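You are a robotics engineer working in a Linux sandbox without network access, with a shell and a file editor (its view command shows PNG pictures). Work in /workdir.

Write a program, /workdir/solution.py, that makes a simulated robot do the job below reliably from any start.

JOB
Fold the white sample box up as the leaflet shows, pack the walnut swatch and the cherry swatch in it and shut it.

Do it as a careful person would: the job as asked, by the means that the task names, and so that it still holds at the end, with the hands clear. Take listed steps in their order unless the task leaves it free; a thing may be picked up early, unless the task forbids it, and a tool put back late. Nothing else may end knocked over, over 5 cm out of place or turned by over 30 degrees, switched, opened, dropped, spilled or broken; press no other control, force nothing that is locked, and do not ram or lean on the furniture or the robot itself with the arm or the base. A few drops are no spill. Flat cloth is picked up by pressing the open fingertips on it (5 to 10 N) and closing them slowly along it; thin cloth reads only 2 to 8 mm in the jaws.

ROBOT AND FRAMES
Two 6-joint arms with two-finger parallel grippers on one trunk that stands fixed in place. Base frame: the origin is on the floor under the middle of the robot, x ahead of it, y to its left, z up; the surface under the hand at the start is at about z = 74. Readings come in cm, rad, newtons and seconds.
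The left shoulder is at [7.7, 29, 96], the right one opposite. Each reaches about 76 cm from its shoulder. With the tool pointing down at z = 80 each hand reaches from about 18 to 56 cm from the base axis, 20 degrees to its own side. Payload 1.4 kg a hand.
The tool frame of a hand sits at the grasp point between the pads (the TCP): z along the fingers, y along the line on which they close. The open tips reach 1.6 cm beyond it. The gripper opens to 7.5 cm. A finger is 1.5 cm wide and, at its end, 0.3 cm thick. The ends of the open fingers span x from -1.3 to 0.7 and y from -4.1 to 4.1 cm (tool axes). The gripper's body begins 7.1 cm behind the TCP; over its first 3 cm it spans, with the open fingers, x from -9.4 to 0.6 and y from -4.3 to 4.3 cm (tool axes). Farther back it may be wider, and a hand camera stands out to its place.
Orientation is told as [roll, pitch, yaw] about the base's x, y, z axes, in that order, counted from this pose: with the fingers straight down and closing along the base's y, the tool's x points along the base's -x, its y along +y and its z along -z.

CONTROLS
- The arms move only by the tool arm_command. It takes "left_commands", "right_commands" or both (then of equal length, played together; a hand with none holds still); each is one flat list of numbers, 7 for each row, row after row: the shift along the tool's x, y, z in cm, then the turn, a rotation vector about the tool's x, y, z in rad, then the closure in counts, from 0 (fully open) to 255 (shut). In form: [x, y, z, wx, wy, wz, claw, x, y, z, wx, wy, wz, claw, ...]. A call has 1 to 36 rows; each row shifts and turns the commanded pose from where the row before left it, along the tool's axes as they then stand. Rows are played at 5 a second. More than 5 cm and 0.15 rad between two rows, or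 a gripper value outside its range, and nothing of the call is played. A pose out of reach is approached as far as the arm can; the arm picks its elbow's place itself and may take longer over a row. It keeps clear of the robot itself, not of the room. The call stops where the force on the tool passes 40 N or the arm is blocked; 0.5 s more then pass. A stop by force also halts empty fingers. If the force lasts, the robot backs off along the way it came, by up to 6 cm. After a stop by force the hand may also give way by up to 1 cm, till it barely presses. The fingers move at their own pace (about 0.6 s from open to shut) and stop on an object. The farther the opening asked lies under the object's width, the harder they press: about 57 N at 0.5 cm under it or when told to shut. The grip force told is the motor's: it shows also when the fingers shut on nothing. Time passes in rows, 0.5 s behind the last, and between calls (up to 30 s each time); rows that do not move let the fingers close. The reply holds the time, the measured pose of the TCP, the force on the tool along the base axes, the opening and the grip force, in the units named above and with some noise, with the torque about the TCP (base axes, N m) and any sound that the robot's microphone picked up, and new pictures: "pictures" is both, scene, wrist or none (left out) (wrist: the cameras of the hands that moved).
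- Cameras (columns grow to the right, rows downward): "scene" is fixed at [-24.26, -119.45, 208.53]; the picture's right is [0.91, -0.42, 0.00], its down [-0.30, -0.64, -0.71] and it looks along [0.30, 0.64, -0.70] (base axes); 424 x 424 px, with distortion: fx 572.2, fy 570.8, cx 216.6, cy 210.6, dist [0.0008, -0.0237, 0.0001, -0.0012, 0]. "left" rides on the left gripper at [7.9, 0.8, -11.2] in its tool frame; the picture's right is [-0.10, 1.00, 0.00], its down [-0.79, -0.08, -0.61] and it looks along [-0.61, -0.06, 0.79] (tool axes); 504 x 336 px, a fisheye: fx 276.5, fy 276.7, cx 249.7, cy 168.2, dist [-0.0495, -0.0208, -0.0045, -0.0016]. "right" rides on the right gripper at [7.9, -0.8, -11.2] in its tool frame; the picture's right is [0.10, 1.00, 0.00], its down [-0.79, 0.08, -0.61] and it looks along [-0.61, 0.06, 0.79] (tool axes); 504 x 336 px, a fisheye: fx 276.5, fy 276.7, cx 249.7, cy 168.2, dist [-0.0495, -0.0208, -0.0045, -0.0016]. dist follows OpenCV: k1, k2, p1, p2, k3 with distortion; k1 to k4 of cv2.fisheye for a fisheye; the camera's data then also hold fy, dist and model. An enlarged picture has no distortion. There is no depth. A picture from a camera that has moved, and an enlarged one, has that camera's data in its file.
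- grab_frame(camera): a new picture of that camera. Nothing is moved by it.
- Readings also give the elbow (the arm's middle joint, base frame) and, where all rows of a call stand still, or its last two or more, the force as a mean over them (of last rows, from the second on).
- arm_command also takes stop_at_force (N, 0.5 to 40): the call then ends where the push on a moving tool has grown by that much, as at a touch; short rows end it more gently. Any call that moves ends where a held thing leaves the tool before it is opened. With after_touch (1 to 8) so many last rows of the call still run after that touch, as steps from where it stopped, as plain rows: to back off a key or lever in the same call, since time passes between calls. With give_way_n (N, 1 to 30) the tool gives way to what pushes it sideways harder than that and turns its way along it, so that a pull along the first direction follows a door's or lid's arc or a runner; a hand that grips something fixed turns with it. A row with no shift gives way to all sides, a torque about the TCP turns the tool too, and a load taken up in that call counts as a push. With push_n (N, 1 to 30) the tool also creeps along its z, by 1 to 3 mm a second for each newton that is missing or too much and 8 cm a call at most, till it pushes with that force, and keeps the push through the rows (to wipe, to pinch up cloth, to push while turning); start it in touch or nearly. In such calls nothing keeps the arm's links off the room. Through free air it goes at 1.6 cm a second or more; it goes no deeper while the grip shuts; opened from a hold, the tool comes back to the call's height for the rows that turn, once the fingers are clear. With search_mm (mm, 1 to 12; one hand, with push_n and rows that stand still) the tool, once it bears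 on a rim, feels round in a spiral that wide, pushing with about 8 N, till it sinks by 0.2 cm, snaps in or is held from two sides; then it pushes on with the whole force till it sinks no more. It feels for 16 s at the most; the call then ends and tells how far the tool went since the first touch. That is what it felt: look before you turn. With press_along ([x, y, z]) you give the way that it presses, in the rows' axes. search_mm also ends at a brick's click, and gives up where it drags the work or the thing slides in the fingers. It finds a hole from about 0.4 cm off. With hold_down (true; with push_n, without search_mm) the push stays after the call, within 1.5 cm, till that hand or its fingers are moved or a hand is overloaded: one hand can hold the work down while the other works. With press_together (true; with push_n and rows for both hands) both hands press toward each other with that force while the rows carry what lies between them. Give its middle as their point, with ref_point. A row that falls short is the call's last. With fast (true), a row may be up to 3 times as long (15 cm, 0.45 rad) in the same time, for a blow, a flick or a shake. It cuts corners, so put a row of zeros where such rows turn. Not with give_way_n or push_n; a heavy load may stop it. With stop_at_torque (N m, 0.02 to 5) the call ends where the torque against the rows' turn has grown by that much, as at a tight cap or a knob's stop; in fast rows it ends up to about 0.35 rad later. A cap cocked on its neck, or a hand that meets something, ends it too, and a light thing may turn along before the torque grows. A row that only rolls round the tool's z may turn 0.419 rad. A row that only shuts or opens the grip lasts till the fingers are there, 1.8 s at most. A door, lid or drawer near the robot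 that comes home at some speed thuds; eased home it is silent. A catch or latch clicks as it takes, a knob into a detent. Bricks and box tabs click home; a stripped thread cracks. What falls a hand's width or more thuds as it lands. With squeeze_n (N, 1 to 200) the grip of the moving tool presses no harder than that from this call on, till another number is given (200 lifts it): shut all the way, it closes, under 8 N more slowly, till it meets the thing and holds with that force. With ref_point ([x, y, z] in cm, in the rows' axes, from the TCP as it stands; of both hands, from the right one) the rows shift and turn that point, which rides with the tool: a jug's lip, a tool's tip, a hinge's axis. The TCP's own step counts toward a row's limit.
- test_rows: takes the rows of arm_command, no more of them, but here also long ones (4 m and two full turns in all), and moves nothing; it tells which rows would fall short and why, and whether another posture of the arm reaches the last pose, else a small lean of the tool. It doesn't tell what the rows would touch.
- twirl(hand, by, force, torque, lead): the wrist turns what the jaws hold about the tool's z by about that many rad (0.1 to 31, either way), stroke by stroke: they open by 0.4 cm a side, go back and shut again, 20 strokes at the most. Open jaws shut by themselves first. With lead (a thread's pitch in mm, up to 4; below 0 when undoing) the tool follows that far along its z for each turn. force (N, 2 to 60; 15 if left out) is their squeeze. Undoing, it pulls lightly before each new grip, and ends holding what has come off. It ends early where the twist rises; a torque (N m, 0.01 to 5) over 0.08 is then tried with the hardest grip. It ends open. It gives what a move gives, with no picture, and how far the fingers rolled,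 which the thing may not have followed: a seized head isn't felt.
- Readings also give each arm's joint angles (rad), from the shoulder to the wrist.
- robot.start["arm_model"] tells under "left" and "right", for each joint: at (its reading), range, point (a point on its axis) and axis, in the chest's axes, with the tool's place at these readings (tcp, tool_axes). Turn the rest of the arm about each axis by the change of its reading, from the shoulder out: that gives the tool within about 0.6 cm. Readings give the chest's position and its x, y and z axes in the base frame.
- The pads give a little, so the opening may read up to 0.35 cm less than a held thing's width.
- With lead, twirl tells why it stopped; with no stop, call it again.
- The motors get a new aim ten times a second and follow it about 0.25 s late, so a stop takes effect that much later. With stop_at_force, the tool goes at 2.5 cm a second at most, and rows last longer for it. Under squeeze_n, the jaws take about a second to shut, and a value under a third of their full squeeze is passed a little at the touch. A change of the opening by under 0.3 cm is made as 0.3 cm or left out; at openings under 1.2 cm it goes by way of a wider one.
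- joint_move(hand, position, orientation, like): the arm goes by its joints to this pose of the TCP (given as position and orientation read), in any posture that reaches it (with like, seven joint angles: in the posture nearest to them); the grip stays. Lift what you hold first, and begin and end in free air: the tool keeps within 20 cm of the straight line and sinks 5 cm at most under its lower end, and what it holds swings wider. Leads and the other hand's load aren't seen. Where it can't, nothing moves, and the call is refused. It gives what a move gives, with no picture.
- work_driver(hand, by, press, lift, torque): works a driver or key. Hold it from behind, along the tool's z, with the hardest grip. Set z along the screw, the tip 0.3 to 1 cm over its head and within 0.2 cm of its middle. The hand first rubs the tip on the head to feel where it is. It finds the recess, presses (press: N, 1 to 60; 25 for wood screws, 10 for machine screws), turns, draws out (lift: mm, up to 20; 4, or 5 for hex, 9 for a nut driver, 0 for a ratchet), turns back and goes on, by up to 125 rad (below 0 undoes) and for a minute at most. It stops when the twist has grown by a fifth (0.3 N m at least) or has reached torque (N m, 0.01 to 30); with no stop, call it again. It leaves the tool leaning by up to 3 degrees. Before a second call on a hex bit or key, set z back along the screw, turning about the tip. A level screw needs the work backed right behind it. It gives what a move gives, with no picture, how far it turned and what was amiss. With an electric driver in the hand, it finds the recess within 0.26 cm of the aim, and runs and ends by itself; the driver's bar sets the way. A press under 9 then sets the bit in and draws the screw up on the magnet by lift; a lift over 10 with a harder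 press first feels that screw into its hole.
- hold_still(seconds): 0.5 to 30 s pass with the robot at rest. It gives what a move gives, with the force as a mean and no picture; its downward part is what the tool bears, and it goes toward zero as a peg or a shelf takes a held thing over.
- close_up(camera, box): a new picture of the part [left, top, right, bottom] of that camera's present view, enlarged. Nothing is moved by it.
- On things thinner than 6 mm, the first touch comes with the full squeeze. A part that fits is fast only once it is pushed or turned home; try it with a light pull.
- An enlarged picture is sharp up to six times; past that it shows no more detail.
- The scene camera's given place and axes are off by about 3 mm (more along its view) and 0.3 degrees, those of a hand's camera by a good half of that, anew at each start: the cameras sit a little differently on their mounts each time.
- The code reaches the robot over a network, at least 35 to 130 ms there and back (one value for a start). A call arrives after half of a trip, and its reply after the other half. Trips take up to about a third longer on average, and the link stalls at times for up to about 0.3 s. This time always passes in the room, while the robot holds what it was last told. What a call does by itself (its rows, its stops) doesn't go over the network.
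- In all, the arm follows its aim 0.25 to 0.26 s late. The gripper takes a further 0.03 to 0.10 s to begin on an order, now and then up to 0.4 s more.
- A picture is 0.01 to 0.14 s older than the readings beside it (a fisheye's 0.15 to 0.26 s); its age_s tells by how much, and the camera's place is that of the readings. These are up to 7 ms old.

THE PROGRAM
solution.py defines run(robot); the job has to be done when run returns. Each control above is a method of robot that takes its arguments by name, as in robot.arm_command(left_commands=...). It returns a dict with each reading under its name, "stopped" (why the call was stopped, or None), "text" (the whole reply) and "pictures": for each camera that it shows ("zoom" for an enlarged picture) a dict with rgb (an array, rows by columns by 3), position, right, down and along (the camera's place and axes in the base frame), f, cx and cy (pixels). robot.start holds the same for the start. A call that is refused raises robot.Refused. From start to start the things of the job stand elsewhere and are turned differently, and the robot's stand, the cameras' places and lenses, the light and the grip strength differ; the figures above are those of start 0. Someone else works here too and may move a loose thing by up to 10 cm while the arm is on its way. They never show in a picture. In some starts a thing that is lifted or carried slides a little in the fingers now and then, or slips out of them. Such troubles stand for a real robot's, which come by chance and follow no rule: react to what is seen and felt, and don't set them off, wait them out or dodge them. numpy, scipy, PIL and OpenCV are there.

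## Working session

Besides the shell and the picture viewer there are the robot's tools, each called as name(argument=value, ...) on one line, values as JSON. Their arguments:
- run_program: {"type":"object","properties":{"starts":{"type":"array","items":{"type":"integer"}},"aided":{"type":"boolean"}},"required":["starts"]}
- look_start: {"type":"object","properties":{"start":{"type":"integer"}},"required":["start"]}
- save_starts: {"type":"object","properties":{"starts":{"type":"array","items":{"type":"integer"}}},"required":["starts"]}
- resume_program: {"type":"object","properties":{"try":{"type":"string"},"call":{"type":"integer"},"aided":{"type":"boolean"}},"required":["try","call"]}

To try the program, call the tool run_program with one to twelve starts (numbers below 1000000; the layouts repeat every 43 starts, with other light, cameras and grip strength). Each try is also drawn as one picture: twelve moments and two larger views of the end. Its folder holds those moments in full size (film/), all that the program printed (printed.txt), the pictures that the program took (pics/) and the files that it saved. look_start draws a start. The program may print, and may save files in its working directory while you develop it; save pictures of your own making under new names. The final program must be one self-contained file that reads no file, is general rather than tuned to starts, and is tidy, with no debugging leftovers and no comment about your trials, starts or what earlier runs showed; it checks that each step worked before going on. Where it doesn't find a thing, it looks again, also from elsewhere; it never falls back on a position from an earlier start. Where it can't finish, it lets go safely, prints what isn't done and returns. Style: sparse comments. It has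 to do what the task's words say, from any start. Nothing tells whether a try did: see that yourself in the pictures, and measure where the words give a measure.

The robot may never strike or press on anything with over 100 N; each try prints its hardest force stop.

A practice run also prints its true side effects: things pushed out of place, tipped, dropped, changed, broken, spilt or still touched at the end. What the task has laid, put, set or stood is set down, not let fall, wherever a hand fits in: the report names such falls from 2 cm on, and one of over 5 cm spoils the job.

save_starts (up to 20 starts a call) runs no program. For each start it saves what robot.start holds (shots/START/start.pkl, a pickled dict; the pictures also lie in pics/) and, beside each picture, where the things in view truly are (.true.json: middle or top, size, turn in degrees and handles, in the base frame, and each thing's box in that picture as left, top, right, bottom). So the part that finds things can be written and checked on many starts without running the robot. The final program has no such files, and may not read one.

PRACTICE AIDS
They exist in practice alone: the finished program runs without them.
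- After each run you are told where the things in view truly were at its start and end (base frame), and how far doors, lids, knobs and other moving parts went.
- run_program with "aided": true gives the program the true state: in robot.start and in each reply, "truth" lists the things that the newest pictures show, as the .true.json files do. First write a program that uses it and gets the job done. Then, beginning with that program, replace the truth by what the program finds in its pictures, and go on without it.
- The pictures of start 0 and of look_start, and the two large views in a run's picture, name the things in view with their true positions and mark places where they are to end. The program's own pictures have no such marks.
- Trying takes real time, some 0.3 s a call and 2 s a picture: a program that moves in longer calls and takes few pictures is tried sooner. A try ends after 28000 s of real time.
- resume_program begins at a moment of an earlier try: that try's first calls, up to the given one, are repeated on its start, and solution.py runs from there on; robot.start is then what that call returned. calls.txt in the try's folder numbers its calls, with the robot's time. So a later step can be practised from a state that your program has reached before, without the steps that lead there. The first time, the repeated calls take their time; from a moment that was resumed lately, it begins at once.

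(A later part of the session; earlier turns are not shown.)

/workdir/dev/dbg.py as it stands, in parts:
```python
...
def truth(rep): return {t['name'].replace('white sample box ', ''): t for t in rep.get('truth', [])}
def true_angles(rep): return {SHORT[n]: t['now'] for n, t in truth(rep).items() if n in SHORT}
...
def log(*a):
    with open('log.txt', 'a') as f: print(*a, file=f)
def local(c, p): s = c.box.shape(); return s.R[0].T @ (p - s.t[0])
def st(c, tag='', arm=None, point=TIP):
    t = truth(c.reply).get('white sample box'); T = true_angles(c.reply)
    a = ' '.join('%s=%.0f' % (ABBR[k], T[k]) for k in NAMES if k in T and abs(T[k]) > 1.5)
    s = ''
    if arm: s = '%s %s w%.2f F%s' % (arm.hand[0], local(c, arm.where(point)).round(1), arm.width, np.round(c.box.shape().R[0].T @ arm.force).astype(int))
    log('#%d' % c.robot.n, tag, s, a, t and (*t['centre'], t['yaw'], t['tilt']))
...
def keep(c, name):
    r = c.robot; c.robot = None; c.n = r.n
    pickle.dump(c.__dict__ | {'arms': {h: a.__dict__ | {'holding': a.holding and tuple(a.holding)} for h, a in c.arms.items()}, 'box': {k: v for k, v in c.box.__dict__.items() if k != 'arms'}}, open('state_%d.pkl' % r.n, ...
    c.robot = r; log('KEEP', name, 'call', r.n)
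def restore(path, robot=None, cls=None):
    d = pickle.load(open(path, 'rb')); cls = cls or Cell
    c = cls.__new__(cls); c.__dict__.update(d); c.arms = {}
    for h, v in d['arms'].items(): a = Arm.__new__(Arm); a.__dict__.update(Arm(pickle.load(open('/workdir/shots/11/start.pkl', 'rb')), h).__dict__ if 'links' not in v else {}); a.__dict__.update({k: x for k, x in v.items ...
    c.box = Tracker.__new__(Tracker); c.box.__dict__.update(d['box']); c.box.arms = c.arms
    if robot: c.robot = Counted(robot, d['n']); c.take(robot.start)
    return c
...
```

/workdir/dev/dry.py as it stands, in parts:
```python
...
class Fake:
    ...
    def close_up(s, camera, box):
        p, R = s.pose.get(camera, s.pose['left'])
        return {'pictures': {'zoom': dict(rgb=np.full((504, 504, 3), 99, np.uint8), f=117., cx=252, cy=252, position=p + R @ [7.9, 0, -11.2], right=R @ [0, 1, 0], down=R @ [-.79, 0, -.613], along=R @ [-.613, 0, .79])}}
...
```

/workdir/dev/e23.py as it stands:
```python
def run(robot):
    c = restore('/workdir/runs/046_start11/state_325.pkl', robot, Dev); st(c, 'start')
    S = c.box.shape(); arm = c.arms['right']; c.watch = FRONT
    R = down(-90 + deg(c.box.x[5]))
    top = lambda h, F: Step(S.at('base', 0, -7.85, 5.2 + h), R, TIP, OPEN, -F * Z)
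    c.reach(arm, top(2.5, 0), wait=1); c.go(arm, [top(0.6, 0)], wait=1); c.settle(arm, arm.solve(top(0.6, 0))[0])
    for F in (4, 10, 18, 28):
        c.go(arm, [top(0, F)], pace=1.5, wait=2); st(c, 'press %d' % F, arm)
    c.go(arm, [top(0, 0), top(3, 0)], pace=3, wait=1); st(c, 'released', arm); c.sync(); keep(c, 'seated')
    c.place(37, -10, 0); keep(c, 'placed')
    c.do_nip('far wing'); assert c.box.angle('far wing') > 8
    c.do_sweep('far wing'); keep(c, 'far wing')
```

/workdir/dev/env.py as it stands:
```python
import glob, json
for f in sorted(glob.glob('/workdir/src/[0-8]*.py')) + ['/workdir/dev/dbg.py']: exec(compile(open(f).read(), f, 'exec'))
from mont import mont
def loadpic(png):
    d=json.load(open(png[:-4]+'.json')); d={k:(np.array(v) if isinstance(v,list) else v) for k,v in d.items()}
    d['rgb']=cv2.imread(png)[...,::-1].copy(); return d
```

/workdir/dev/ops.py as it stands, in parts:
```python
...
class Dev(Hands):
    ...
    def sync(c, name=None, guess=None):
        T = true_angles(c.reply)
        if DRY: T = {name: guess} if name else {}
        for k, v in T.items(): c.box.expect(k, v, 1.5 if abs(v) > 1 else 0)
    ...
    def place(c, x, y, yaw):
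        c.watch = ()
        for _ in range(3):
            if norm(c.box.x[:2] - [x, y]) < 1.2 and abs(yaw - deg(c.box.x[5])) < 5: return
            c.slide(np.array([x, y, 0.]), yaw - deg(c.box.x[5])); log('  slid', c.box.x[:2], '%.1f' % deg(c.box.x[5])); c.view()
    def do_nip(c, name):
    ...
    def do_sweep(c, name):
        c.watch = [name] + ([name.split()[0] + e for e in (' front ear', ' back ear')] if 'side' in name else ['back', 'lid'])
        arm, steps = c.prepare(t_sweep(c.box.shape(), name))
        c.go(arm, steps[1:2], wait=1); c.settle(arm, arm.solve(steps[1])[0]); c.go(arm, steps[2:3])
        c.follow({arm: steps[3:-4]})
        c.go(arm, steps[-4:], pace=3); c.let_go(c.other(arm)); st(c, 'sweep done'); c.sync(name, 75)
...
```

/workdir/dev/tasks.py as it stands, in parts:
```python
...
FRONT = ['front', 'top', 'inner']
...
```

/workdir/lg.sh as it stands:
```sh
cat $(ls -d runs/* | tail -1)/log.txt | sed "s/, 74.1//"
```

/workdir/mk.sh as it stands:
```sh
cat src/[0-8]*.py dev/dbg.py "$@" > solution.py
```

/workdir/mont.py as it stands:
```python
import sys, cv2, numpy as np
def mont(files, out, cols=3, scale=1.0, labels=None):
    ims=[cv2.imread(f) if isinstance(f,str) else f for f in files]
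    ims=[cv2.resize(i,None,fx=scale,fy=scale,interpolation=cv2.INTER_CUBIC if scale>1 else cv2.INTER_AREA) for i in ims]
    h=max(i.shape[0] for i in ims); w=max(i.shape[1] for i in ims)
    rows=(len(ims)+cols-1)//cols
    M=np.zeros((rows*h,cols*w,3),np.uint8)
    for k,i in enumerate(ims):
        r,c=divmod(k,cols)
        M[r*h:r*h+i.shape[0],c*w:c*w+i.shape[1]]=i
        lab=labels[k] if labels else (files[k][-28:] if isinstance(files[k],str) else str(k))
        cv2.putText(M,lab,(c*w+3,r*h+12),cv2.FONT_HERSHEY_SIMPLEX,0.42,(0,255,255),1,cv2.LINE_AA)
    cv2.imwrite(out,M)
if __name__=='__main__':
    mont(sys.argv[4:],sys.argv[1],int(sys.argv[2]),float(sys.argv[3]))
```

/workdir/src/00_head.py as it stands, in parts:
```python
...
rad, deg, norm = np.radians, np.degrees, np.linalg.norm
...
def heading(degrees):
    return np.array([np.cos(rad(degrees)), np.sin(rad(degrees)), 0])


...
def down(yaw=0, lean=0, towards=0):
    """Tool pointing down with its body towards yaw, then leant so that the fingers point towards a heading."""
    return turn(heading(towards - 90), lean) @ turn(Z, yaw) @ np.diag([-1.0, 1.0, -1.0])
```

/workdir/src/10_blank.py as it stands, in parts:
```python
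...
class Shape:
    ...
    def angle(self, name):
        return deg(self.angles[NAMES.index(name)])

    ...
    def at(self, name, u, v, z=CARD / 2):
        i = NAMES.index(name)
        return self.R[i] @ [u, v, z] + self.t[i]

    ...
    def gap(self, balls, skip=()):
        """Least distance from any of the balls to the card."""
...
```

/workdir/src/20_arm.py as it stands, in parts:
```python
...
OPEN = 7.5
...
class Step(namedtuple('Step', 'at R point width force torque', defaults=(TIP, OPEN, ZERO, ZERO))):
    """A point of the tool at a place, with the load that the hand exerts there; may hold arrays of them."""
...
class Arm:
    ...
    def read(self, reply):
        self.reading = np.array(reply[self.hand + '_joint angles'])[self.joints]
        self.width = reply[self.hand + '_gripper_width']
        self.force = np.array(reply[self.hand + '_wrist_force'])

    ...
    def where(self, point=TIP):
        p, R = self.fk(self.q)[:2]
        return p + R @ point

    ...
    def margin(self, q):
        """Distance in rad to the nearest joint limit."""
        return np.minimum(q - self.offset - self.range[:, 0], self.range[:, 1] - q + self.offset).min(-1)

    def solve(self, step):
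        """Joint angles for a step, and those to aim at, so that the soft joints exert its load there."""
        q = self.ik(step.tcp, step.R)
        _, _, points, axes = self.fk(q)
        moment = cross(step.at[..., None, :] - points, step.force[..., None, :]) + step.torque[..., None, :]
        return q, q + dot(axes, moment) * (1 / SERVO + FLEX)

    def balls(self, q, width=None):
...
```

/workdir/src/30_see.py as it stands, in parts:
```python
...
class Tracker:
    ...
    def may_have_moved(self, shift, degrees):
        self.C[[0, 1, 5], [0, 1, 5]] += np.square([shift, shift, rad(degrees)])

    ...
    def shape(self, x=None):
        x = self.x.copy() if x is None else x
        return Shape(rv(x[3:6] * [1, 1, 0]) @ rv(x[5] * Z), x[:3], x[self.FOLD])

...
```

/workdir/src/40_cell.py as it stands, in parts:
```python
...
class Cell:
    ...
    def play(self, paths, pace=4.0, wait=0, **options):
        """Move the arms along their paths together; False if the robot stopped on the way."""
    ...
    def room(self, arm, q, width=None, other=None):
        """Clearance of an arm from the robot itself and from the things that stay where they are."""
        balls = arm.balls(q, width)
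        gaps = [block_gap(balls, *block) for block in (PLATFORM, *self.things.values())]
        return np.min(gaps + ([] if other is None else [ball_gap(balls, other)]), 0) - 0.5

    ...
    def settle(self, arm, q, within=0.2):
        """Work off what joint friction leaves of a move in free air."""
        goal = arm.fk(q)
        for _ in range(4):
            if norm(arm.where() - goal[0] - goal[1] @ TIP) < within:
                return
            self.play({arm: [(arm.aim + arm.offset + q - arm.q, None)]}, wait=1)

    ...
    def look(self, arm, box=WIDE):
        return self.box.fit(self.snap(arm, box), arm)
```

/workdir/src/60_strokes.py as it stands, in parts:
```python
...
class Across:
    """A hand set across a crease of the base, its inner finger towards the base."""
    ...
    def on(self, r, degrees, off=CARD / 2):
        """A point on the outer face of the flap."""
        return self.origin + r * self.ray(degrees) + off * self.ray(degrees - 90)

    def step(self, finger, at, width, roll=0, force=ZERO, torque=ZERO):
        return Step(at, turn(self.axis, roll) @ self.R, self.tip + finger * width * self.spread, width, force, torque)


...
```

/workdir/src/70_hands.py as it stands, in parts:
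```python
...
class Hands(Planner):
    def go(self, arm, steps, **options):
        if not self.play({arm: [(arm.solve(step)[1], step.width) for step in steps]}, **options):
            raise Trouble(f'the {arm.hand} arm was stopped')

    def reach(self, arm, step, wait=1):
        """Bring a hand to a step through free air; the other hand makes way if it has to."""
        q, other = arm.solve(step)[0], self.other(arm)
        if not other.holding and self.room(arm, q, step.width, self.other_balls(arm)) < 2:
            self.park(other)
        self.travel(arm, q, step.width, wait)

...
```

```bash
cd /workdir && sed -i 's/R = down(-90 + deg/R = down(90 + deg/' dev/e23.py && sh mk.sh dev/tasks.py dev/ops.py dev/e23.py && python3 - 046_start11/state_325.pkl < dev/dry.py; grep -v '^    ' /tmp/dry/log.txt | cut -c1-110
```

```text
35
lines;
#325 start  front=90 top=70 inner=109 FS=88 FFE=90 FBE=91 NS=90 NFE=90 NBE=89 (39.1, 5.9, 74.1, -1.0, 0)
#329 press 4 r [-0.5 -8.   4. ] w7.50 F[ 0 -1  0] front=90 top=70 inner=109 FS=88 FFE=90 FBE=91 NS=90 NFE=90 N
#330 press 10 r [-1.2 -8.2  2.2] w7.50 F[ 0 -1  0] front=90 top=70 inner=109 FS=88 FFE=90 FBE=91 NS=90 NFE=90 
#331 press 18 r [-2.2 -8.6 -0.1] w7.50 F[ 0 -1  0] front=90 top=70 inner=109 FS=88 FFE=90 FBE=91 NS=90 NFE=90 
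#332 press 28 r [-3.7 -9.2 -2.8] w7.50 F[ 0 -1  0] front=90 top=70 inner=109 FS=88 FFE=90 FBE=91 NS=90 NFE=90 
#333 released r [-0.  -7.8  8.2] w7.50 F[ 0 -1  0] front=90 top=70 inner=109 FS=88 FFE=90 FBE=91 NS=90 NFE=90 
KEEP seated call 333
  slid [ 37.21 -10.1 ] -1.9
  view 0.00 [ 37.21 -10.1 ] -1.9 [39.1, 5.9] -1.0
KEEP placed call 344
  plan left (22.8, 1, -14) merit 0.11 None look 0.00 [ 37.21 -10.1 ] -1.9
#349 shut l [ 6.9 20.7 -9.1] w0.00 F[1 0 0] front=90 top=70 inner=109 FS=88 FFE=90 FBE=91 NS=90 NFE=90 NBE=89 
#350 up l [-0.8 21.9 -7.3] w4.29 F[1 0 0] front=90 top=70 inner=109 FS=88 FFE=90 FBE=91 NS=90 NFE=90 NBE=89 (3
#351 nip done  front=90 top=70 inner=109 FS=88 FFE=90 FBE=91 NS=90 NFE=90 NBE=89 (39.1, 5.9, 74.1, -1.0, 0)
  plan left (24.5, -1, 0, 12) merit 0.51 (array([-5., 17.,  0.]), 148, 14) look 0.00 [ 37.21 -10.1 ] -1.9
#374 sweep done  front=90 top=70 inner=109 FS=88 FFE=90 FBE=91 NS=90 NFE=90 NBE=89 (39.1, 5.9, 74.1, -1.0, 0)
KEEP far wing call 374
```

resume_program(try="046_start11", call=325, aided=true)

```text
start 11: the program crashed; ended at 529 s after 21 calls; force stops 0; side effects: none; picture: runs/047_start11/film.png
truly, at the start (base frame, cm): white sample box middle [41.9, 12.7, 74.1], turned -3.0 degrees; walnut swatch middle [37.3, -25.7, 74.8], turned -38.0 degrees; white sample box inside top [41.9, 12.9, 74.3], turned -3.0 degrees; cherry swatch middle [58.8, -20.7, 74.8], turned 63.0 degrees; white sample box left side middle [29.9, 13.2, 74.1], turned to 0.0 degrees (shut 90.0, open 0.0); white sample box left front ear middle [29.5, 2.5, 74.1], turned to -0.0 degrees (shut 90.0, open 0.0); white sample box left back ear middle [30.4, 23.7, 74.1], turned to 0.0 degrees (shut 90.0, open 0.0); white sample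 box front wall middle [41.5, 2.2, 74.1], turned to -0.0 degrees (shut 90.0, open 0.0); white sample box back wall middle [42.4, 23.2, 74.1], turned to -0.0 degrees (shut 90.0, open 0.0); white sample box wall top middle [41.3, -0.5, 74.1], turned to -0.0 degrees (shut 90.0, open 0.0); white sample box inner wall middle [41.2, -3.2, 74.1], turned to 0.0 degrees (shut 90.0, open 0.0); white sample box left lid wing middle [31.9, 34.0, 74.1], turned to 0.0 degrees (shut 90.0, open 0.0); white sample box right side middle [53.9, 12.1, 74.1], turned to 0.0 degrees (shut 90.0, open 0.0); white sample box lid middle [42.8, 33.2, 74.1], turned to 0.0 degrees (shut 90.0, open 0.0); white sample box right front ear middle [53.4, 1.4, 74.1], turned to -0.0 degrees (shut 90.0, open 0.0); white sample box right back ear middle [54.4, 22.6, 74.1], turned to 0.0 degrees (shut 90.0, open 0.0)
truly, at the end (base frame, cm): white sample box middle [37.5, -7.8, 74.1], turned -7.0 degrees; walnut swatch middle [37.3, -25.7, 74.8], turned -38.0 degrees; white sample box inside top [37.5, -7.6, 74.3], turned -7.0 degrees; cherry swatch middle [58.8, -20.7, 74.8], turned 63.0 degrees; white sample box left back ear middle [31.4, 0.9, 76.5], turned to 88.4 degrees (shut 90.0, open 0.0); white sample box inner wall middle [36.5, -16.4, 79.0], turned to 62.4 degrees (shut 90.0, open 0.0); white sample box left side middle [27.9, -6.6, 76.5], turned to 89.6 degrees (shut 90.0, open 0.0); white sample box right back ear middle [45.6, -0.9, 76.7], turned to 90.4 degrees (shut 90.0, open 0.0); white sample box left front ear middle [29.9, -14.8, 76.5], turned to 89.5 degrees (shut 90.0, open 0.0); white sample box wall top middle [36.2, -18.7, 78.2], turned to 53.2 degrees (shut 90.0, open 0.0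); white sample box back wall middle [38.7, 2.7, 74.1], turned to -0.0 degrees (shut 90.0, open 0.0); white sample box right side middle [47.3, -8.9, 76.5], turned to 85.4 degrees (shut 90.0, open 0.0); white sample box front wall middle [36.4, -17.3, 76.0], turned to 51.6 degrees (shut 90.0, open 0.0); white sample box right front ear middle [43.5, -16.5, 76.7], turned to 86.8 degrees (shut 90.0, open 0.0); white sample box lid middle [39.9, 12.6, 74.1], turned to -0.0 degrees (shut 90.0, open 0.0); white sample box left lid wing middle [29.0, 14.2, 74.2], turned to 0.2 degrees (shut 90.0, open 0.0)
truly, parts that move: white sample box left side turns from 90 (shut) to 0 (open) degrees: 0 at the start, 0 to 90 on the way, 89.6 at the end; white sample box left front ear turns from 90 (shut) to 0 (open) degrees: -0 at the start, -0 to 91.1 on the way, 89.5 at the end; white sample box left back ear turns from 90 (shut) to 0 (open) degrees: 0 at the start, 0 to 89 on the way, 88.4 at the end; white sample box front wall turns from 90 (shut) to 0 (open) degrees: -0 at the start, -0.5 to 90.6 on the way, 51.6 at the end; white sample box back wall turns from 90 (shut) to 0 (open) degrees: -0 at the start, -0 to 0.3 on the way, -0 at the end; white sample box wall top turns from 90 (shut) to 0 (open) degrees: -0 at the start, -0.7 to 96.9 on the way, 53.2 at the end; white sample box inner wall turns from 90 (shut) to 0 (open) degrees: 0 at the start, 0 to 109.7 on the way, 62.4 at the end; white sample box left lid wing turns from 90 (shut) to 0 (open) degrees: 0 at the start, 0 to 0.2 on the way, 0.2 at the end
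Traceback (most recent call last):
  File "solution.py", line 1234, in run
    c.place(37, -10, 0); keep(c, 'placed')
    ~~~~~~~^^^^^^^^^^^^
  File "solution.py", line 1183, in place
    c.slide(np.array([x, y, 0.]), yaw - deg(c.box.x[5])); log('  slid', c.box.x[:2], '%.1f' % deg(c.box.x[5])); c.view()
                                                                                                                ~~~~~~^^
  File "solution.py", line 1178, in view
    log('  view %.2f' % sh, c.box.x[:2], '%.1f' % deg(c.box.x[5]), t['centre'][:2], t['yaw']); assert DRY or sh > 0.6
                                                                                                      ^^^^^^^^^^^^^^^
AssertionError
```

```bash
cd /workdir; sh lg.sh | sed 's/FS=.*NBE=[0-9]*//'
```

```text
#325 start  front=90 top=70 inner=109  (39.1, 5.9, -1.0, 0)
#330 press 4 r [-0.1 -7.6  5.4] w7.50 F[ 0 -2  4] front=90 top=70 inner=108  (39.1, 5.9, -1.0, 0)
#331 press 10 r [-0.1 -7.6  5.4] w7.49 F[-2 -2 10] front=90 top=70 inner=108  (39.1, 5.9, -1.0, 0)
#332 press 18 r [-0.1 -7.5  5.4] w7.49 F[-2 -2 18] front=90 top=70 inner=108  (39.1, 5.9, -1.0, 0)
#333 press 28 r [-0.1 -7.5  5.4] w7.49 F[-3 -2 26] front=90 top=70 inner=108  (39.1, 5.9, -1.0, 0)
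#334 released r [-0.4 -8.1  7.4] w7.50 F[ 0  0 -1] front=90 top=70 inner=108  (39.1, 5.9, 74.2, -1.0, 0)
KEEP seated call 334
    r at [-0.3 -3.6  0.5] lag [-0.  -0.3 -0.2] F [-0. -4. -9.] ff [-0. -4. -9.] w5.0  (38.8, 3.3, -2.0)
    r at [-0.6 -7.4  0.4] lag [-0.2 -0.4 -0.1] F [-1. -4. -9.] ff [-0. -4. -9.] w5.0  (38.3, 0.4, -2.0)
    r at [ -1.  -11.7   0.3] lag [-0.1 -0.1 -0. ] F [-1. -3. -9.] ff [-0. -4. -9.] w5.0  (37.9, -2.4, -3.0)
    r at [ -1.7 -15.8   0.2] lag [0.3 0.2 0.1] F [-1. -3. -9.] ff [-0. -4. -9.] w5.0  (37.0, -6.5, -3.0)
  slid [ 36.73 -10.18] -1.9
  view 0.58 [37.25 -8.84] -6.6 [37.5, -7.8] -7.0
```

```bash
cd /workdir; python3 - <<'E'
exec(open('dev/env.py').read())
for p in ('046_start11/state_325','047_start11/state_334','016_start11/state_12'):
    c=restore('runs/%s.pkl'%p)
    for t in c.reply['truth']: 
        if any(k in t['name'] for k in ('wall top','inner','front wall','inside','left front')): print({k:v for k,v in t.items() if k not in('box',)})
E
cat > dev/e24.py <<'E'
def aim_cam(c, arm, target, dist, az, el):
    """Put the camera at a distance from a target, looking along a heading az, el degrees down."""
    d = np.cos(rad(el)) * heading(az) - np.sin(rad(el)) * Z
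    R = down(az, 90 - el - 37.7, az)
    return Step(target - dist * d, R, np.array([7.9, 0.8 * arm.side, -11.2]), OPEN)
def run(robot):
    c = restore('/workdir/runs/046_start11/state_325.pkl', robot, Dev); st(c, 'start')
    S = c.box.shape(); arm = c.arms['left']
    for u, el, az in ((-5.3, 62, -90), (0, 45, -90), (3.5, 70, -60)):
        s = aim_cam(c, arm, S.at('base', u, -7.3, 0.3), 21, az, el); q = arm.solve(s)[0]
        log(arm.margin(q), c.room(arm, q), S.gap(arm.balls(q, OPEN)))
        if arm.margin(q) < 0.02 or S.gap(arm.balls(q, OPEN)) < 0.3: continue
        c.reach(arm, s, wait=3); c.robot.close_up(camera='left', box=[202, 118, 302, 218])
E
sh mk.sh dev/tasks.py dev/ops.py dev/e24.py && python3 - 046_start11/state_325.pkl < dev/dry.py; cat /tmp/dry/log.txt | cut -c1-110
```

```text
{'name': 'white sample box inside', 'top': [39.1, 6.1, 74.3], 'size': [16.6, 12.6], 'yaw': -1.0}
{'name': 'white sample box wall top', 'centre': [38.9, -1.9, 79.0], 'moves': 'turns', 'axis': [-1.0, 0.02, 0.0], 'pivot': [38.9, -2.3, 78.9], 'now': 69.7, 'shut_open': [90.0, 0.0]}
{'name': 'white sample box inner wall', 'centre': [39.0, -1.5, 76.8], 'handles': [[39.0, -1.5, 75.3]], 'moves': 'turns', 'axis': [-1.0, 0.02, 0.0], 'pivot': [39.0, -1.6, 79.1], 'now': 108.6, 'shut_open': [90.0, 0.0]}
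{'name': 'white sample box front wall', 'centre': [38.9, -2.2, 76.5], 'moves': 'turns', 'axis': [-1.0, 0.02, 0.0], 'pivot': [38.9, -2.2, 74.1], 'now': 89.8, 'shut_open': [90.0, 0.0]}
{'name': 'white sample box left front ear', 'centre': [32.2, -1.8, 76.5], 'handles': [[34.5, -1.8, 75.6]], 'moves': 'turns', 'axis': [0.0, 0.0, 1.0], 'pivot': [29.3, -1.7, 76.6], 'now': 89.6, 'shut_open': [90.0, 0.0]}
{'name': 'white sample box inside', 'top': [39.1, 6.1, 74.3], 'size': [16.6, 12.6], 'yaw': -1.0}
{'name': 'white sample box wall top', 'centre': [39.0, -1.9, 79.0], 'moves': 'turns', 'axis': [-1.0, 0.02, 0.0], 'pivot': [38.9, -2.3, 78.9], 'now': 70.1, 'shut_open': [90.0, 0.0]}
{'name': 'white sample box inner wall', 'centre': [39.0, -1.5, 76.8], 'handles': [[39.0, -1.5, 75.3]], 'moves': 'turns', 'axis': [-1.0, 0.02, 0.0], 'pivot': [39.0, -1.6, 79.1], 'now': 107.8, 'shut_open': [90.0, 0.0]}
{'name': 'white sample box front wall', 'centre': [38.9, -2.3, 76.5], 'moves': 'turns', 'axis': [-1.0, 0.02, 0.0], 'pivot': [38.9, -2.2, 74.1], 'now': 89.7, 'shut_open': [90.0, 0.0]}
{'name': 'white sample box left front ear', 'centre': [32.2, -1.8, 76.5], 'handles': [[34.5, -1.8, 75.6]], 'moves': 'turns', 'axis': [0.0, 0.0, 1.0], 'pivot': [29.3, -1.7, 76.6], 'now': 89.6, 'shut_open': [90.0, 0.0]}
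{'name': 'white sample box inside', 'top': [41.9, 12.9, 74.3], 'size': [16.6, 12.6], 'yaw': -3.0}
{'name': 'white sample box left front ear', 'centre': [29.5, 2.5, 74.1], 'handles': [[30.3, 0.2, 74.1]], 'moves': 'turns', 'axis': [-1.0, 0.04, 0.0], 'pivot': [29.5, 5.4, 74.1], 'now': -0.0, 'shut_open': [90.0, 0.0]}
{'name': 'white sample box front wall', 'centre': [41.5, 2.2, 74.1], 'moves': 'turns', 'axis': [-1.0, 0.04, 0.0], 'pivot': [41.6, 4.5, 74.1], 'now': -0.0, 'shut_open': [90.0, 0.0]}
{'name': 'white sample box wall top', 'centre': [41.3, -0.5, 74.1], 'moves': 'turns', 'axis': [-1.0, 0.04, 0.0], 'pivot': [41.3, -0.2, 74.1], 'now': -0.0, 'shut_open': [90.0, 0.0]}
{'name': 'white sample box inner wall', 'centre': [41.2, -3.2, 74.1], 'handles': [[41.1, -4.7, 74.1]], 'moves': 'turns', 'axis': [-1.0, 0.04, 0.0], 'pivot': [41.3, -0.8, 74.1], 'now': 0.0, 'shut_open': [90.0, 0.0]}
5
lines;
#325 start  front=90 top=70 inner=109 FS=88 FFE=90 FBE=91 NS=90 NFE=90 NBE=89 (39.1, 5.9, 74.1, -1.0, 0)
0.4831313624080703 8.070819040701473 0.0032644492731424
0.7817095782735276 13.367585276038227 2.2412188754005653
-0.3082192720509648 10.521029054487885 0.633777088612721
```

```bash
cd /workdir && sed -i 's/for u, el, az in ((-5.3, 62, -90), (0, 45, -90), (3.5, 70, -60)):/for u, el, az, dist in ((-5.3, 60, -90, 23.5), (3.7, 40, -75, 20), (-3.7, 45, -120, 21)):/; s/0.3), 21, az/0.3), dist, az/' dev/e24.py && sh mk.sh dev/tasks.py dev/ops.py dev/e24.py && python3 - 046_start11/state_325.pkl < dev/dry.py; cat /tmp/dry/log.txt | cut -c1-110
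```

```text
5
lines;
#325 start  front=90 top=70 inner=109 FS=88 FFE=90 FBE=91 NS=90 NFE=90 NBE=89 (39.1, 5.9, 74.1, -1.0, 0)
0.49896871382825403 8.210615646063538 1.854807384728192
0.8778743639835253 15.454556419082843 0.454619710996765
0.7541414083366847 9.229250107267626 0.8726792669218922
```

resume_program(try="046_start11", call=325)

```text
start 11: the program ran to its end; ended at 505 s after 7 calls; force stops 0; side effects: none; picture: runs/048_start11/film.png
truly, at the start (base frame, cm): white sample box middle [41.9, 12.7, 74.1], turned -3.0 degrees; walnut swatch middle [37.3, -25.7, 74.8], turned -38.0 degrees; white sample box inside top [41.9, 12.9, 74.3], turned -3.0 degrees; cherry swatch middle [58.8, -20.7, 74.8], turned 63.0 degrees; white sample box left side middle [29.9, 13.2, 74.1], turned to 0.0 degrees (shut 90.0, open 0.0); white sample box left front ear middle [29.5, 2.5, 74.1], turned to -0.0 degrees (shut 90.0, open 0.0); white sample box left back ear middle [30.4, 23.7, 74.1], turned to 0.0 degrees (shut 90.0, open 0.0); white sample box front wall middle [41.5, 2.2, 74.1], turned to -0.0 degrees (shut 90.0, open 0.0); white sample box back wall middle [42.4, 23.2, 74.1], turned to -0.0 degrees (shut 90.0, open 0.0); white sample box wall top middle [41.3, -0.5, 74.1], turned to -0.0 degrees (shut 90.0, open 0.0); white sample box inner wall middle [41.2, -3.2, 74.1], turned to 0.0 degrees (shut 90.0, open 0.0); white sample box left lid wing middle [31.9, 34.0, 74.1], turned to 0.0 degrees (shut 90.0, open 0.0); white sample box right side middle [53.9, 12.1, 74.1], turned to 0.0 degrees (shut 90.0, open 0.0); white sample box lid middle [42.8, 33.2, 74.1], turned to 0.0 degrees (shut 90.0, open 0.0); white sample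 box right front ear middle [53.4, 1.4, 74.1], turned to -0.0 degrees (shut 90.0, open 0.0); white sample box right back ear middle [54.4, 22.6, 74.1], turned to 0.0 degrees (shut 90.0, open 0.0)
truly, at the end (base frame, cm): white sample box middle [39.1, 5.9, 74.1], turned -1.0 degrees; walnut swatch middle [37.3, -25.7, 74.8], turned -38.0 degrees; white sample box inside top [39.1, 6.1, 74.3], turned -1.0 degrees; cherry swatch middle [58.8, -20.7, 74.8], turned 63.0 degrees; white sample box inner wall middle [39.0, -1.5, 76.8], turned to 108.6 degrees (shut 90.0, open 0.0); white sample box wall top middle [38.9, -1.9, 79.0], turned to 69.7 degrees (shut 90.0, open 0.0); white sample box front wall middle [38.9, -2.2, 76.5], turned to 89.8 degrees (shut 90.0, open 0.0); white sample box left side middle [29.5, 6.2, 76.5], turned to 89.8 degrees (shut 90.0, open 0.0); white sample box left front ear middle [32.2, -1.8, 76.5], turned to 89.6 degrees (shut 90.0, open 0.0); white sample box left back ear middle [32.3, 14.0, 76.5], turned to 88.9 degrees (shut 90.0, open 0.0); white sample box right side middle [48.9, 5.7, 76.5], turned to 88.3 degrees (shut 90.0, open 0.0); white sample box back wall middle [39.4, 16.4, 74.2], turned to 0.1 degrees (shut 90.0, open 0.0); white sample box right back ear middle [46.4, 13.5, 76.6], turned to 91.0 degrees (shut 90.0, open 0.0); white sample box lid middle [39.6, 26.4, 74.2], turned to -0.1 degrees (shut 90.0, open 0.0); white sample box left lid wing middle [28.6, 27.0, 74.2], turned to 0.2 degrees (shut 90.0, open 0.0); white sample box right lid wing middle [50.6, 26.5, 74.2], turned to 0.2 degrees (shut 90.0, open 0.0)
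truly, parts that move: white sample box left side turns from 90 (shut) to 0 (open) degrees: 0 at the start, 0 to 89.8 on the way, 89.8 at the end; white sample box left front ear turns from 90 (shut) to 0 (open) degrees: -0 at the start, -0 to 89.6 on the way, 89.6 at the end; white sample box left back ear turns from 90 (shut) to 0 (open) degrees: 0 at the start, 0 to 88.9 on the way, 88.9 at the end; white sample box front wall turns from 90 (shut) to 0 (open) degrees: -0 at the start, -0 to 89.8 on the way, 89.8 at the end; white sample box back wall turns from 90 (shut) to 0 (open) degrees: -0 at the start, -0 to 0.1 on the way, 0.1 at the end; white sample box wall top turns from 90 (shut) to 0 (open) degrees: -0 at the start, -0 to 69.7 on the way, 69.7 at the end; white sample box inner wall turns from 90 (shut) to 0 (open) degrees: 0 at the start, 0 to 108.6 on the way, 108.6 at the end; white sample box left lid wing turns from 90 (shut) to 0 (open) degrees: 0 at the start, 0 to 0.2 on the way, 0.2 at the end
```

```bash
cd /workdir && d=$(ls -d runs/* | tail -1); ls $d/pics | tail -8; python3 mont.py view/a.png 3 1 $(ls $d/pics/*zoom*.png | tail -3)
```

```text
379_zoom.json
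379_zoom.png
381_zoom.json
381_zoom.png
383_zoom.json
383_zoom.png
```

View /workdir/view/a.png

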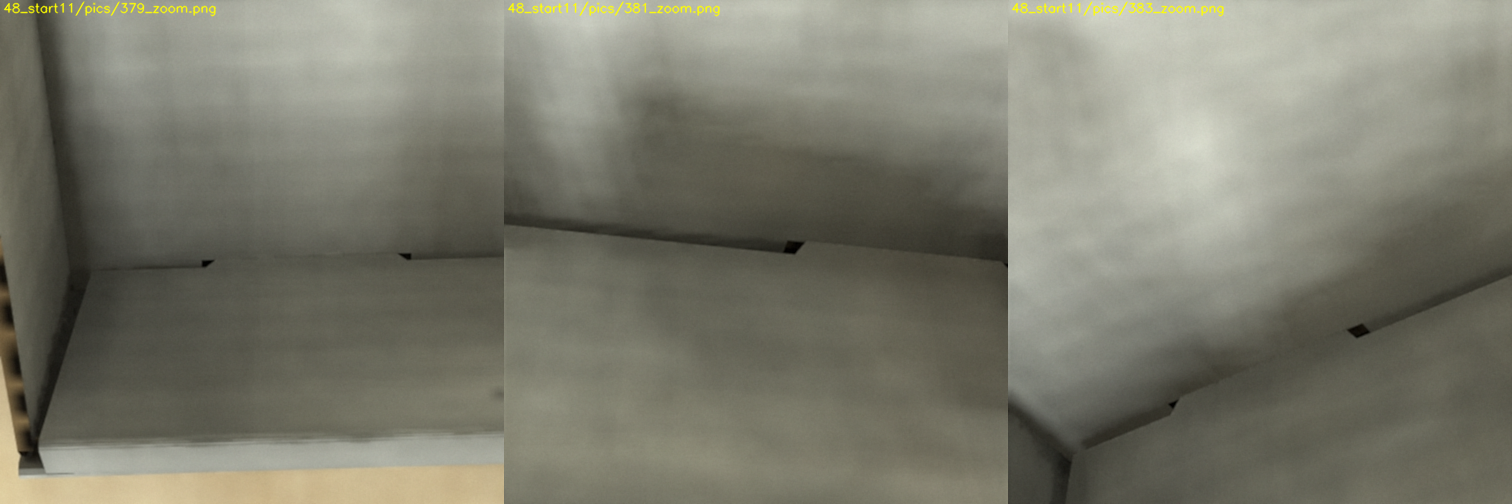

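```bash
cd /workdir && cat > dev/e25.py <<'E'
def run(robot):
    c = restore('/workdir/runs/046_start11/state_325.pkl', robot, Dev)
    def show(tag, arm):
        T = true_angles(c.reply); a = [T[k] for k in FRONT]
        log('#%d' % c.robot.n, tag, local(c, arm.where()).round(1), 'w%.2f' % arm.width, np.round(arm.force), a, '%.1f' % sum(a), truth(c.reply)['white sample box']['centre'][:2])
        return a[1] > 82
    S = c.box.shape(); arm = c.arms['right']; hand = Across(S, 'front', 0, -1, 14)
    def mid(z, w, F=0): return hand.step(0, hand.on(z, 90, -0.4), w, 0, -F * Z)
    c.go(arm, [mid(5.5, 3.5), mid(1.3, 3.5)], pace=2, wait=1); c.settle(arm, arm.solve(mid(1.3, 3.5))[0]); show('in', arm)
    for sq, F in ((6, 0), (6, 8), (12, 0), (12, 14), (25, 0), (25, 26), (6, 10)):
        c.play({arm: [(arm.solve(mid(1.3, 1.0, F))[1], 0)]}, pace=1.5, wait=4, squeeze_n=sq)
        if show('S%d F%d' % (sq, F), arm): break
        if F: c.go(arm, [mid(1.3, 2.0), mid(1.3, 2.0)], wait=1); show('  open', arm)
    c.go(arm, [mid(1.3, 3.5)], wait=1, squeeze_n=200); c.go(arm, [mid(6.5, 3.5)], wait=1); show('out', arm); keep(c, 'x')
E
sh mk.sh dev/tasks.py dev/ops.py dev/e25.py && python3 - 046_start11/state_325.pkl < dev/dry.py
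```

```text
15
lines;
```

resume_program(try="046_start11", call=325, aided=true)

```text
start 11: the program ran to its end; ended at 516 s after 15 calls; force stops 0; side effects: none; picture: runs/049_start11/film.png
truly, at the start (base frame, cm): white sample box middle [41.9, 12.7, 74.1], turned -3.0 degrees; walnut swatch middle [37.3, -25.7, 74.8], turned -38.0 degrees; white sample box inside top [41.9, 12.9, 74.3], turned -3.0 degrees; cherry swatch middle [58.8, -20.7, 74.8], turned 63.0 degrees; white sample box left side middle [29.9, 13.2, 74.1], turned to 0.0 degrees (shut 90.0, open 0.0); white sample box left front ear middle [29.5, 2.5, 74.1], turned to -0.0 degrees (shut 90.0, open 0.0); white sample box left back ear middle [30.4, 23.7, 74.1], turned to 0.0 degrees (shut 90.0, open 0.0); white sample box front wall middle [41.5, 2.2, 74.1], turned to -0.0 degrees (shut 90.0, open 0.0); white sample box back wall middle [42.4, 23.2, 74.1], turned to -0.0 degrees (shut 90.0, open 0.0); white sample box wall top middle [41.3, -0.5, 74.1], turned to -0.0 degrees (shut 90.0, open 0.0); white sample box inner wall middle [41.2, -3.2, 74.1], turned to 0.0 degrees (shut 90.0, open 0.0); white sample box left lid wing middle [31.9, 34.0, 74.1], turned to 0.0 degrees (shut 90.0, open 0.0); white sample box right side middle [53.9, 12.1, 74.1], turned to 0.0 degrees (shut 90.0, open 0.0); white sample box lid middle [42.8, 33.2, 74.1], turned to 0.0 degrees (shut 90.0, open 0.0); white sample box right front ear middle [53.4, 1.4, 74.1], turned to -0.0 degrees (shut 90.0, open 0.0); white sample box right back ear middle [54.4, 22.6, 74.1], turned to 0.0 degrees (shut 90.0, open 0.0)
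truly, at the end (base frame, cm): white sample box middle [39.0, 5.4, 74.2], turned -1.0 degrees; walnut swatch middle [37.3, -25.7, 74.8], turned -38.0 degrees; white sample box inside top [39.0, 5.6, 74.3], turned -1.0 degrees; cherry swatch middle [58.8, -20.7, 74.8], turned 63.0 degrees; white sample box wall top middle [38.8, -2.5, 78.9], turned to 77.0 degrees (shut 90.0, open 0.0); white sample box inner wall middle [38.8, -2.1, 76.7], turned to 101.9 degrees (shut 90.0, open 0.0); white sample box front wall middle [38.8, -2.8, 76.5], turned to 89.6 degrees (shut 90.0, open 0.0); white sample box back wall middle [39.2, 15.9, 74.2], turned to -0.0 degrees (shut 90.0, open 0.0); white sample box left back ear middle [32.1, 13.4, 76.5], turned to 88.5 degrees (shut 90.0, open 0.0); white sample box right back ear middle [46.2, 13.0, 76.6], turned to 90.5 degrees (shut 90.0, open 0.0); white sample box left front ear middle [32.1, -2.3, 76.5], turned to 89.6 degrees (shut 90.0, open 0.0); white sample box left side middle [29.3, 5.6, 76.5], turned to 89.7 degrees (shut 90.0, open 0.0); white sample box right side middle [48.7, 5.2, 76.5], turned to 88.7 degrees (shut 90.0, open 0.0); white sample box lid middle [39.4, 25.9, 74.1], turned to 0.0 degrees (shut 90.0, open 0.0); white sample box left lid wing middle [28.4, 26.4, 74.2], turned to 0.2 degrees (shut 90.0, open 0.0); white sample box right lid wing middle [50.4, 26.0, 74.2], turned to 0.2 degrees (shut 90.0, open 0.0)
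truly, parts that move: white sample box left side turns from 90 (shut) to 0 (open) degrees: 0 at the start, 0 to 89.8 on the way, 89.7 at the end; white sample box left front ear turns from 90 (shut) to 0 (open) degrees: -0 at the start, -0 to 89.8 on the way, 89.6 at the end; white sample box left back ear turns from 90 (shut) to 0 (open) degrees: 0 at the start, 0 to 88.9 on the way, 88.5 at the end; white sample box front wall turns from 90 (shut) to 0 (open) degrees: -0 at the start, -0 to 90.4 on the way, 89.6 at the end; white sample box back wall turns from 90 (shut) to 0 (open) degrees: -0 at the start, -0.2 to 0.1 on the way, -0 at the end; white sample box wall top turns from 90 (shut) to 0 (open) degrees: -0 at the start, -0 to 77.1 on the way, 77 at the end; white sample box inner wall turns from 90 (shut) to 0 (open) degrees: 0 at the start, 0 to 109.8 on the way, 101.9 at the end; white sample box left lid wing turns from 90 (shut) to 0 (open) degrees: 0 at the start, 0 to 0.2 on the way, 0.2 at the end
```

```bash
cd /workdir && sh lg.sh
```

```text
#327 in [ 0.4 -7.8  1.5] w3.46 [-1. -1. -0.] [89.8, 69.7, 108.6] 268.1 [39.1, 5.9]
#328 S6 F0 [ 0.4 -7.8  1.6] w1.36 [-0.  0. -1.] [89.8, 69.7, 108.6] 268.1 [39.1, 5.9]
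#329 S6 F8 [ 0.2 -7.6  1.6] w0.90 [-0.  0.  6.] [90.0, 70.3, 109.8] 270.1 [39.1, 5.9]
#330   open [ 0.2 -7.8  1.4] w2.02 [ 0. -1.  0.] [88.5, 70.0, 95.2] 253.7 [39.0, 5.4]
#331 S12 F0 [ 0.3 -7.7  1.6] w0.85 [-1. -0.  0.] [90.0, 70.4, 109.8] 270.2 [39.1, 6.0]
#332 S12 F14 [ 0.3 -7.6  1.6] w0.91 [ 1.  1. 13.] [89.8, 74.6, 105.7] 270.1 [39.0, 5.9]
#333   open [-0.2 -8.2  1. ] w2.02 [ 1.  0. -1.] [89.6, 74.7, 104.1] 268.4 [39.0, 5.9]
#334 S25 F0 [-0.  -8.   1.2] w0.86 [0. 1. 1.] [90.0, 75.4, 104.9] 270.3 [39.0, 5.6]
#335 S25 F26 [-0.2 -7.9  1.1] w0.86 [-0. -0. 23.] [90.0, 75.6, 104.8] 270.4 [39.0, 5.6]
#336   open [-0.4 -8.4  0.5] w1.95 [ 0. -0. -1.] [89.6, 76.2, 102.6] 268.4 [39.0, 5.6]
#337 S6 F10 [-0.3 -8.3  0.5] w0.86 [ 0. -0.  6.] [90.4, 77.1, 103.4] 270.9 [39.0, 5.3]
#338   open [-0.2 -8.4  0.8] w1.97 [-0. -0. -1.] [89.6, 77.0, 101.9] 268.5 [39.0, 5.4]
#340 out [ 0.4 -8.   6.1] w3.47 [-0. -0. -1.] [89.6, 77.0, 101.9] 268.5 [39.0, 5.4]
KEEP x call 340
```

```bash
cd /workdir; cat > dev/e26.py <<'E'
def run(robot):
    c = restore('/workdir/runs/049_start11/state_340.pkl', robot, Dev)
    def show(tag, arm):
        T = true_angles(c.reply); a = [T[k] for k in FRONT + ['far side', 'near side']]
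        log('#%d' % c.robot.n, tag, local(c, arm.where()).round(1), 'w%.2f' % arm.width, np.round(arm.force), a, truth(c.reply)['white sample box']['centre'][:2])
    c.box.may_have_moved(0.5, 1); c.sync(); arm = c.arms['right']; log('look', c.look(arm), c.box.x[:2])
    S = c.box.shape(); hand = Across(S, 'front', 0, -1, 14)
    def top(h, F=0): return hand.step(0, hand.on(4.95 + h, 90, -0.6), 0.0, 0, -F * Z)
    c.go(arm, [top(1.5), top(0.7)], pace=2, wait=2); c.settle(arm, arm.solve(top(0.7))[0], 0.15); show('over', arm)
    for F in (5, 10, 16, 24, 30):
        c.go(arm, [top(0, F)], pace=1.5, wait=2); show('F%d' % F, arm)
    c.go(arm, [top(0), top(3)], pace=3, wait=1); show('out', arm); c.sync(); keep(c, 'seated')
    c.place(37, -10, 0); st(c); keep(c, 'placed')
    c.do_nip('far wing'); assert c.box.angle('far wing') > 8
    c.do_sweep('far wing'); keep(c, 'far wing')
E
sh mk.sh dev/tasks.py dev/ops.py dev/e26.py && python3 - 049_start11/state_340.pkl < dev/dry.py
```

```text
38
lines;
```

resume_program(try="049_start11", call=340, aided=true)

```text
start 11: the program ran to its end; ended at 632 s after 71 calls; force stops 0; side effects: none; picture: runs/050_start11/film.png
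truly, at the start (base frame, cm): white sample box middle [41.9, 12.7, 74.1], turned -3.0 degrees; walnut swatch middle [37.3, -25.7, 74.8], turned -38.0 degrees; white sample box inside top [41.9, 12.9, 74.3], turned -3.0 degrees; cherry swatch middle [58.8, -20.7, 74.8], turned 63.0 degrees; white sample box left side middle [29.9, 13.2, 74.1], turned to 0.0 degrees (shut 90.0, open 0.0); white sample box left front ear middle [29.5, 2.5, 74.1], turned to -0.0 degrees (shut 90.0, open 0.0); white sample box left back ear middle [30.4, 23.7, 74.1], turned to 0.0 degrees (shut 90.0, open 0.0); white sample box front wall middle [41.5, 2.2, 74.1], turned to -0.0 degrees (shut 90.0, open 0.0); white sample box back wall middle [42.4, 23.2, 74.1], turned to -0.0 degrees (shut 90.0, open 0.0); white sample box wall top middle [41.3, -0.5, 74.1], turned to -0.0 degrees (shut 90.0, open 0.0); white sample box inner wall middle [41.2, -3.2, 74.1], turned to 0.0 degrees (shut 90.0, open 0.0); white sample box left lid wing middle [31.9, 34.0, 74.1], turned to 0.0 degrees (shut 90.0, open 0.0); white sample box right side middle [53.9, 12.1, 74.1], turned to 0.0 degrees (shut 90.0, open 0.0); white sample box lid middle [42.8, 33.2, 74.1], turned to 0.0 degrees (shut 90.0, open 0.0); white sample box right front ear middle [53.4, 1.4, 74.1], turned to -0.0 degrees (shut 90.0, open 0.0); white sample box right back ear middle [54.4, 22.6, 74.1], turned to 0.0 degrees (shut 90.0, open 0.0)
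truly, at the end (base frame, cm): white sample box middle [37.4, -8.3, 74.2], turned -2.0 degrees; white sample box inside top [37.4, -8.1, 74.3], turned -2.0 degrees; cherry swatch middle [58.8, -20.7, 74.8], turned 63.0 degrees; white sample box right lid wing middle [47.7, 12.3, 75.9], turned to 75.4 degrees (shut 90.0, open 0.0); white sample box lid middle [38.1, 12.3, 74.1], turned to 0.1 degrees (shut 90.0, open 0.0); white sample box left lid wing middle [27.1, 12.9, 74.2], turned to 0.4 degrees (shut 90.0, open 0.0); white sample box back wall middle [37.7, 2.3, 74.2], turned to -0.1 degrees (shut 90.0, open 0.0); white sample box left back ear middle [30.6, -0.1, 76.5], turned to 88.3 degrees (shut 90.0, open 0.0); white sample box lid flap middle [38.4, 21.8, 74.2], turned to 0.3 degrees (shut 90.0, open 0.0); white sample box right back ear middle [44.7, -0.7, 76.5], turned to 90.3 degrees (shut 90.0, open 0.0); white sample box left side middle [27.7, -7.9, 76.5], turned to 89.6 degrees (shut 90.0, open 0.0); white sample box right side middle [47.1, -8.6, 76.5], turned to 89.3 degrees (shut 90.0, open 0.0); white sample box left front ear middle [30.4, -15.9, 76.5], turned to 89.6 degrees (shut 90.0, open 0.0); white sample box inner wall middle [37.2, -15.7, 76.5], turned to 88.2 degrees (shut 90.0, open 0.0); white sample box wall top middle [37.1, -16.1, 78.8], turned to 90.9 degrees (shut 90.0, open 0.0); white sample box front wall middle [37.1, -16.4, 76.5], turned to 89.4 degrees (shut 90.0, open 0.0)
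truly, parts that move: white sample box left side turns from 90 (shut) to 0 (open) degrees: 0 at the start, 0 to 89.8 on the way, 89.6 at the end; white sample box left front ear turns from 90 (shut) to 0 (open) degrees: -0 at the start, -0 to 89.8 on the way, 89.6 at the end; white sample box left back ear turns from 90 (shut) to 0 (open) degrees: 0 at the start, 0 to 88.9 on the way, 88.3 at the end; white sample box front wall turns from 90 (shut) to 0 (open) degrees: -0 at the start, -0 to 90.4 on the way, 89.4 at the end; white sample box back wall turns from 90 (shut) to 0 (open) degrees: -0 at the start, -0.2 to 0.2 on the way, -0.1 at the end; white sample box wall top turns from 90 (shut) to 0 (open) degrees: -0 at the start, -0 to 91 on the way, 90.9 at the end; white sample box inner wall turns from 90 (shut) to 0 (open) degrees: 0 at the start, 0 to 109.8 on the way, 88.2 at the end; white sample box left lid wing turns from 90 (shut) to 0 (open) degrees: 0 at the start, 0 to 0.4 on the way, 0.4 at the end
```

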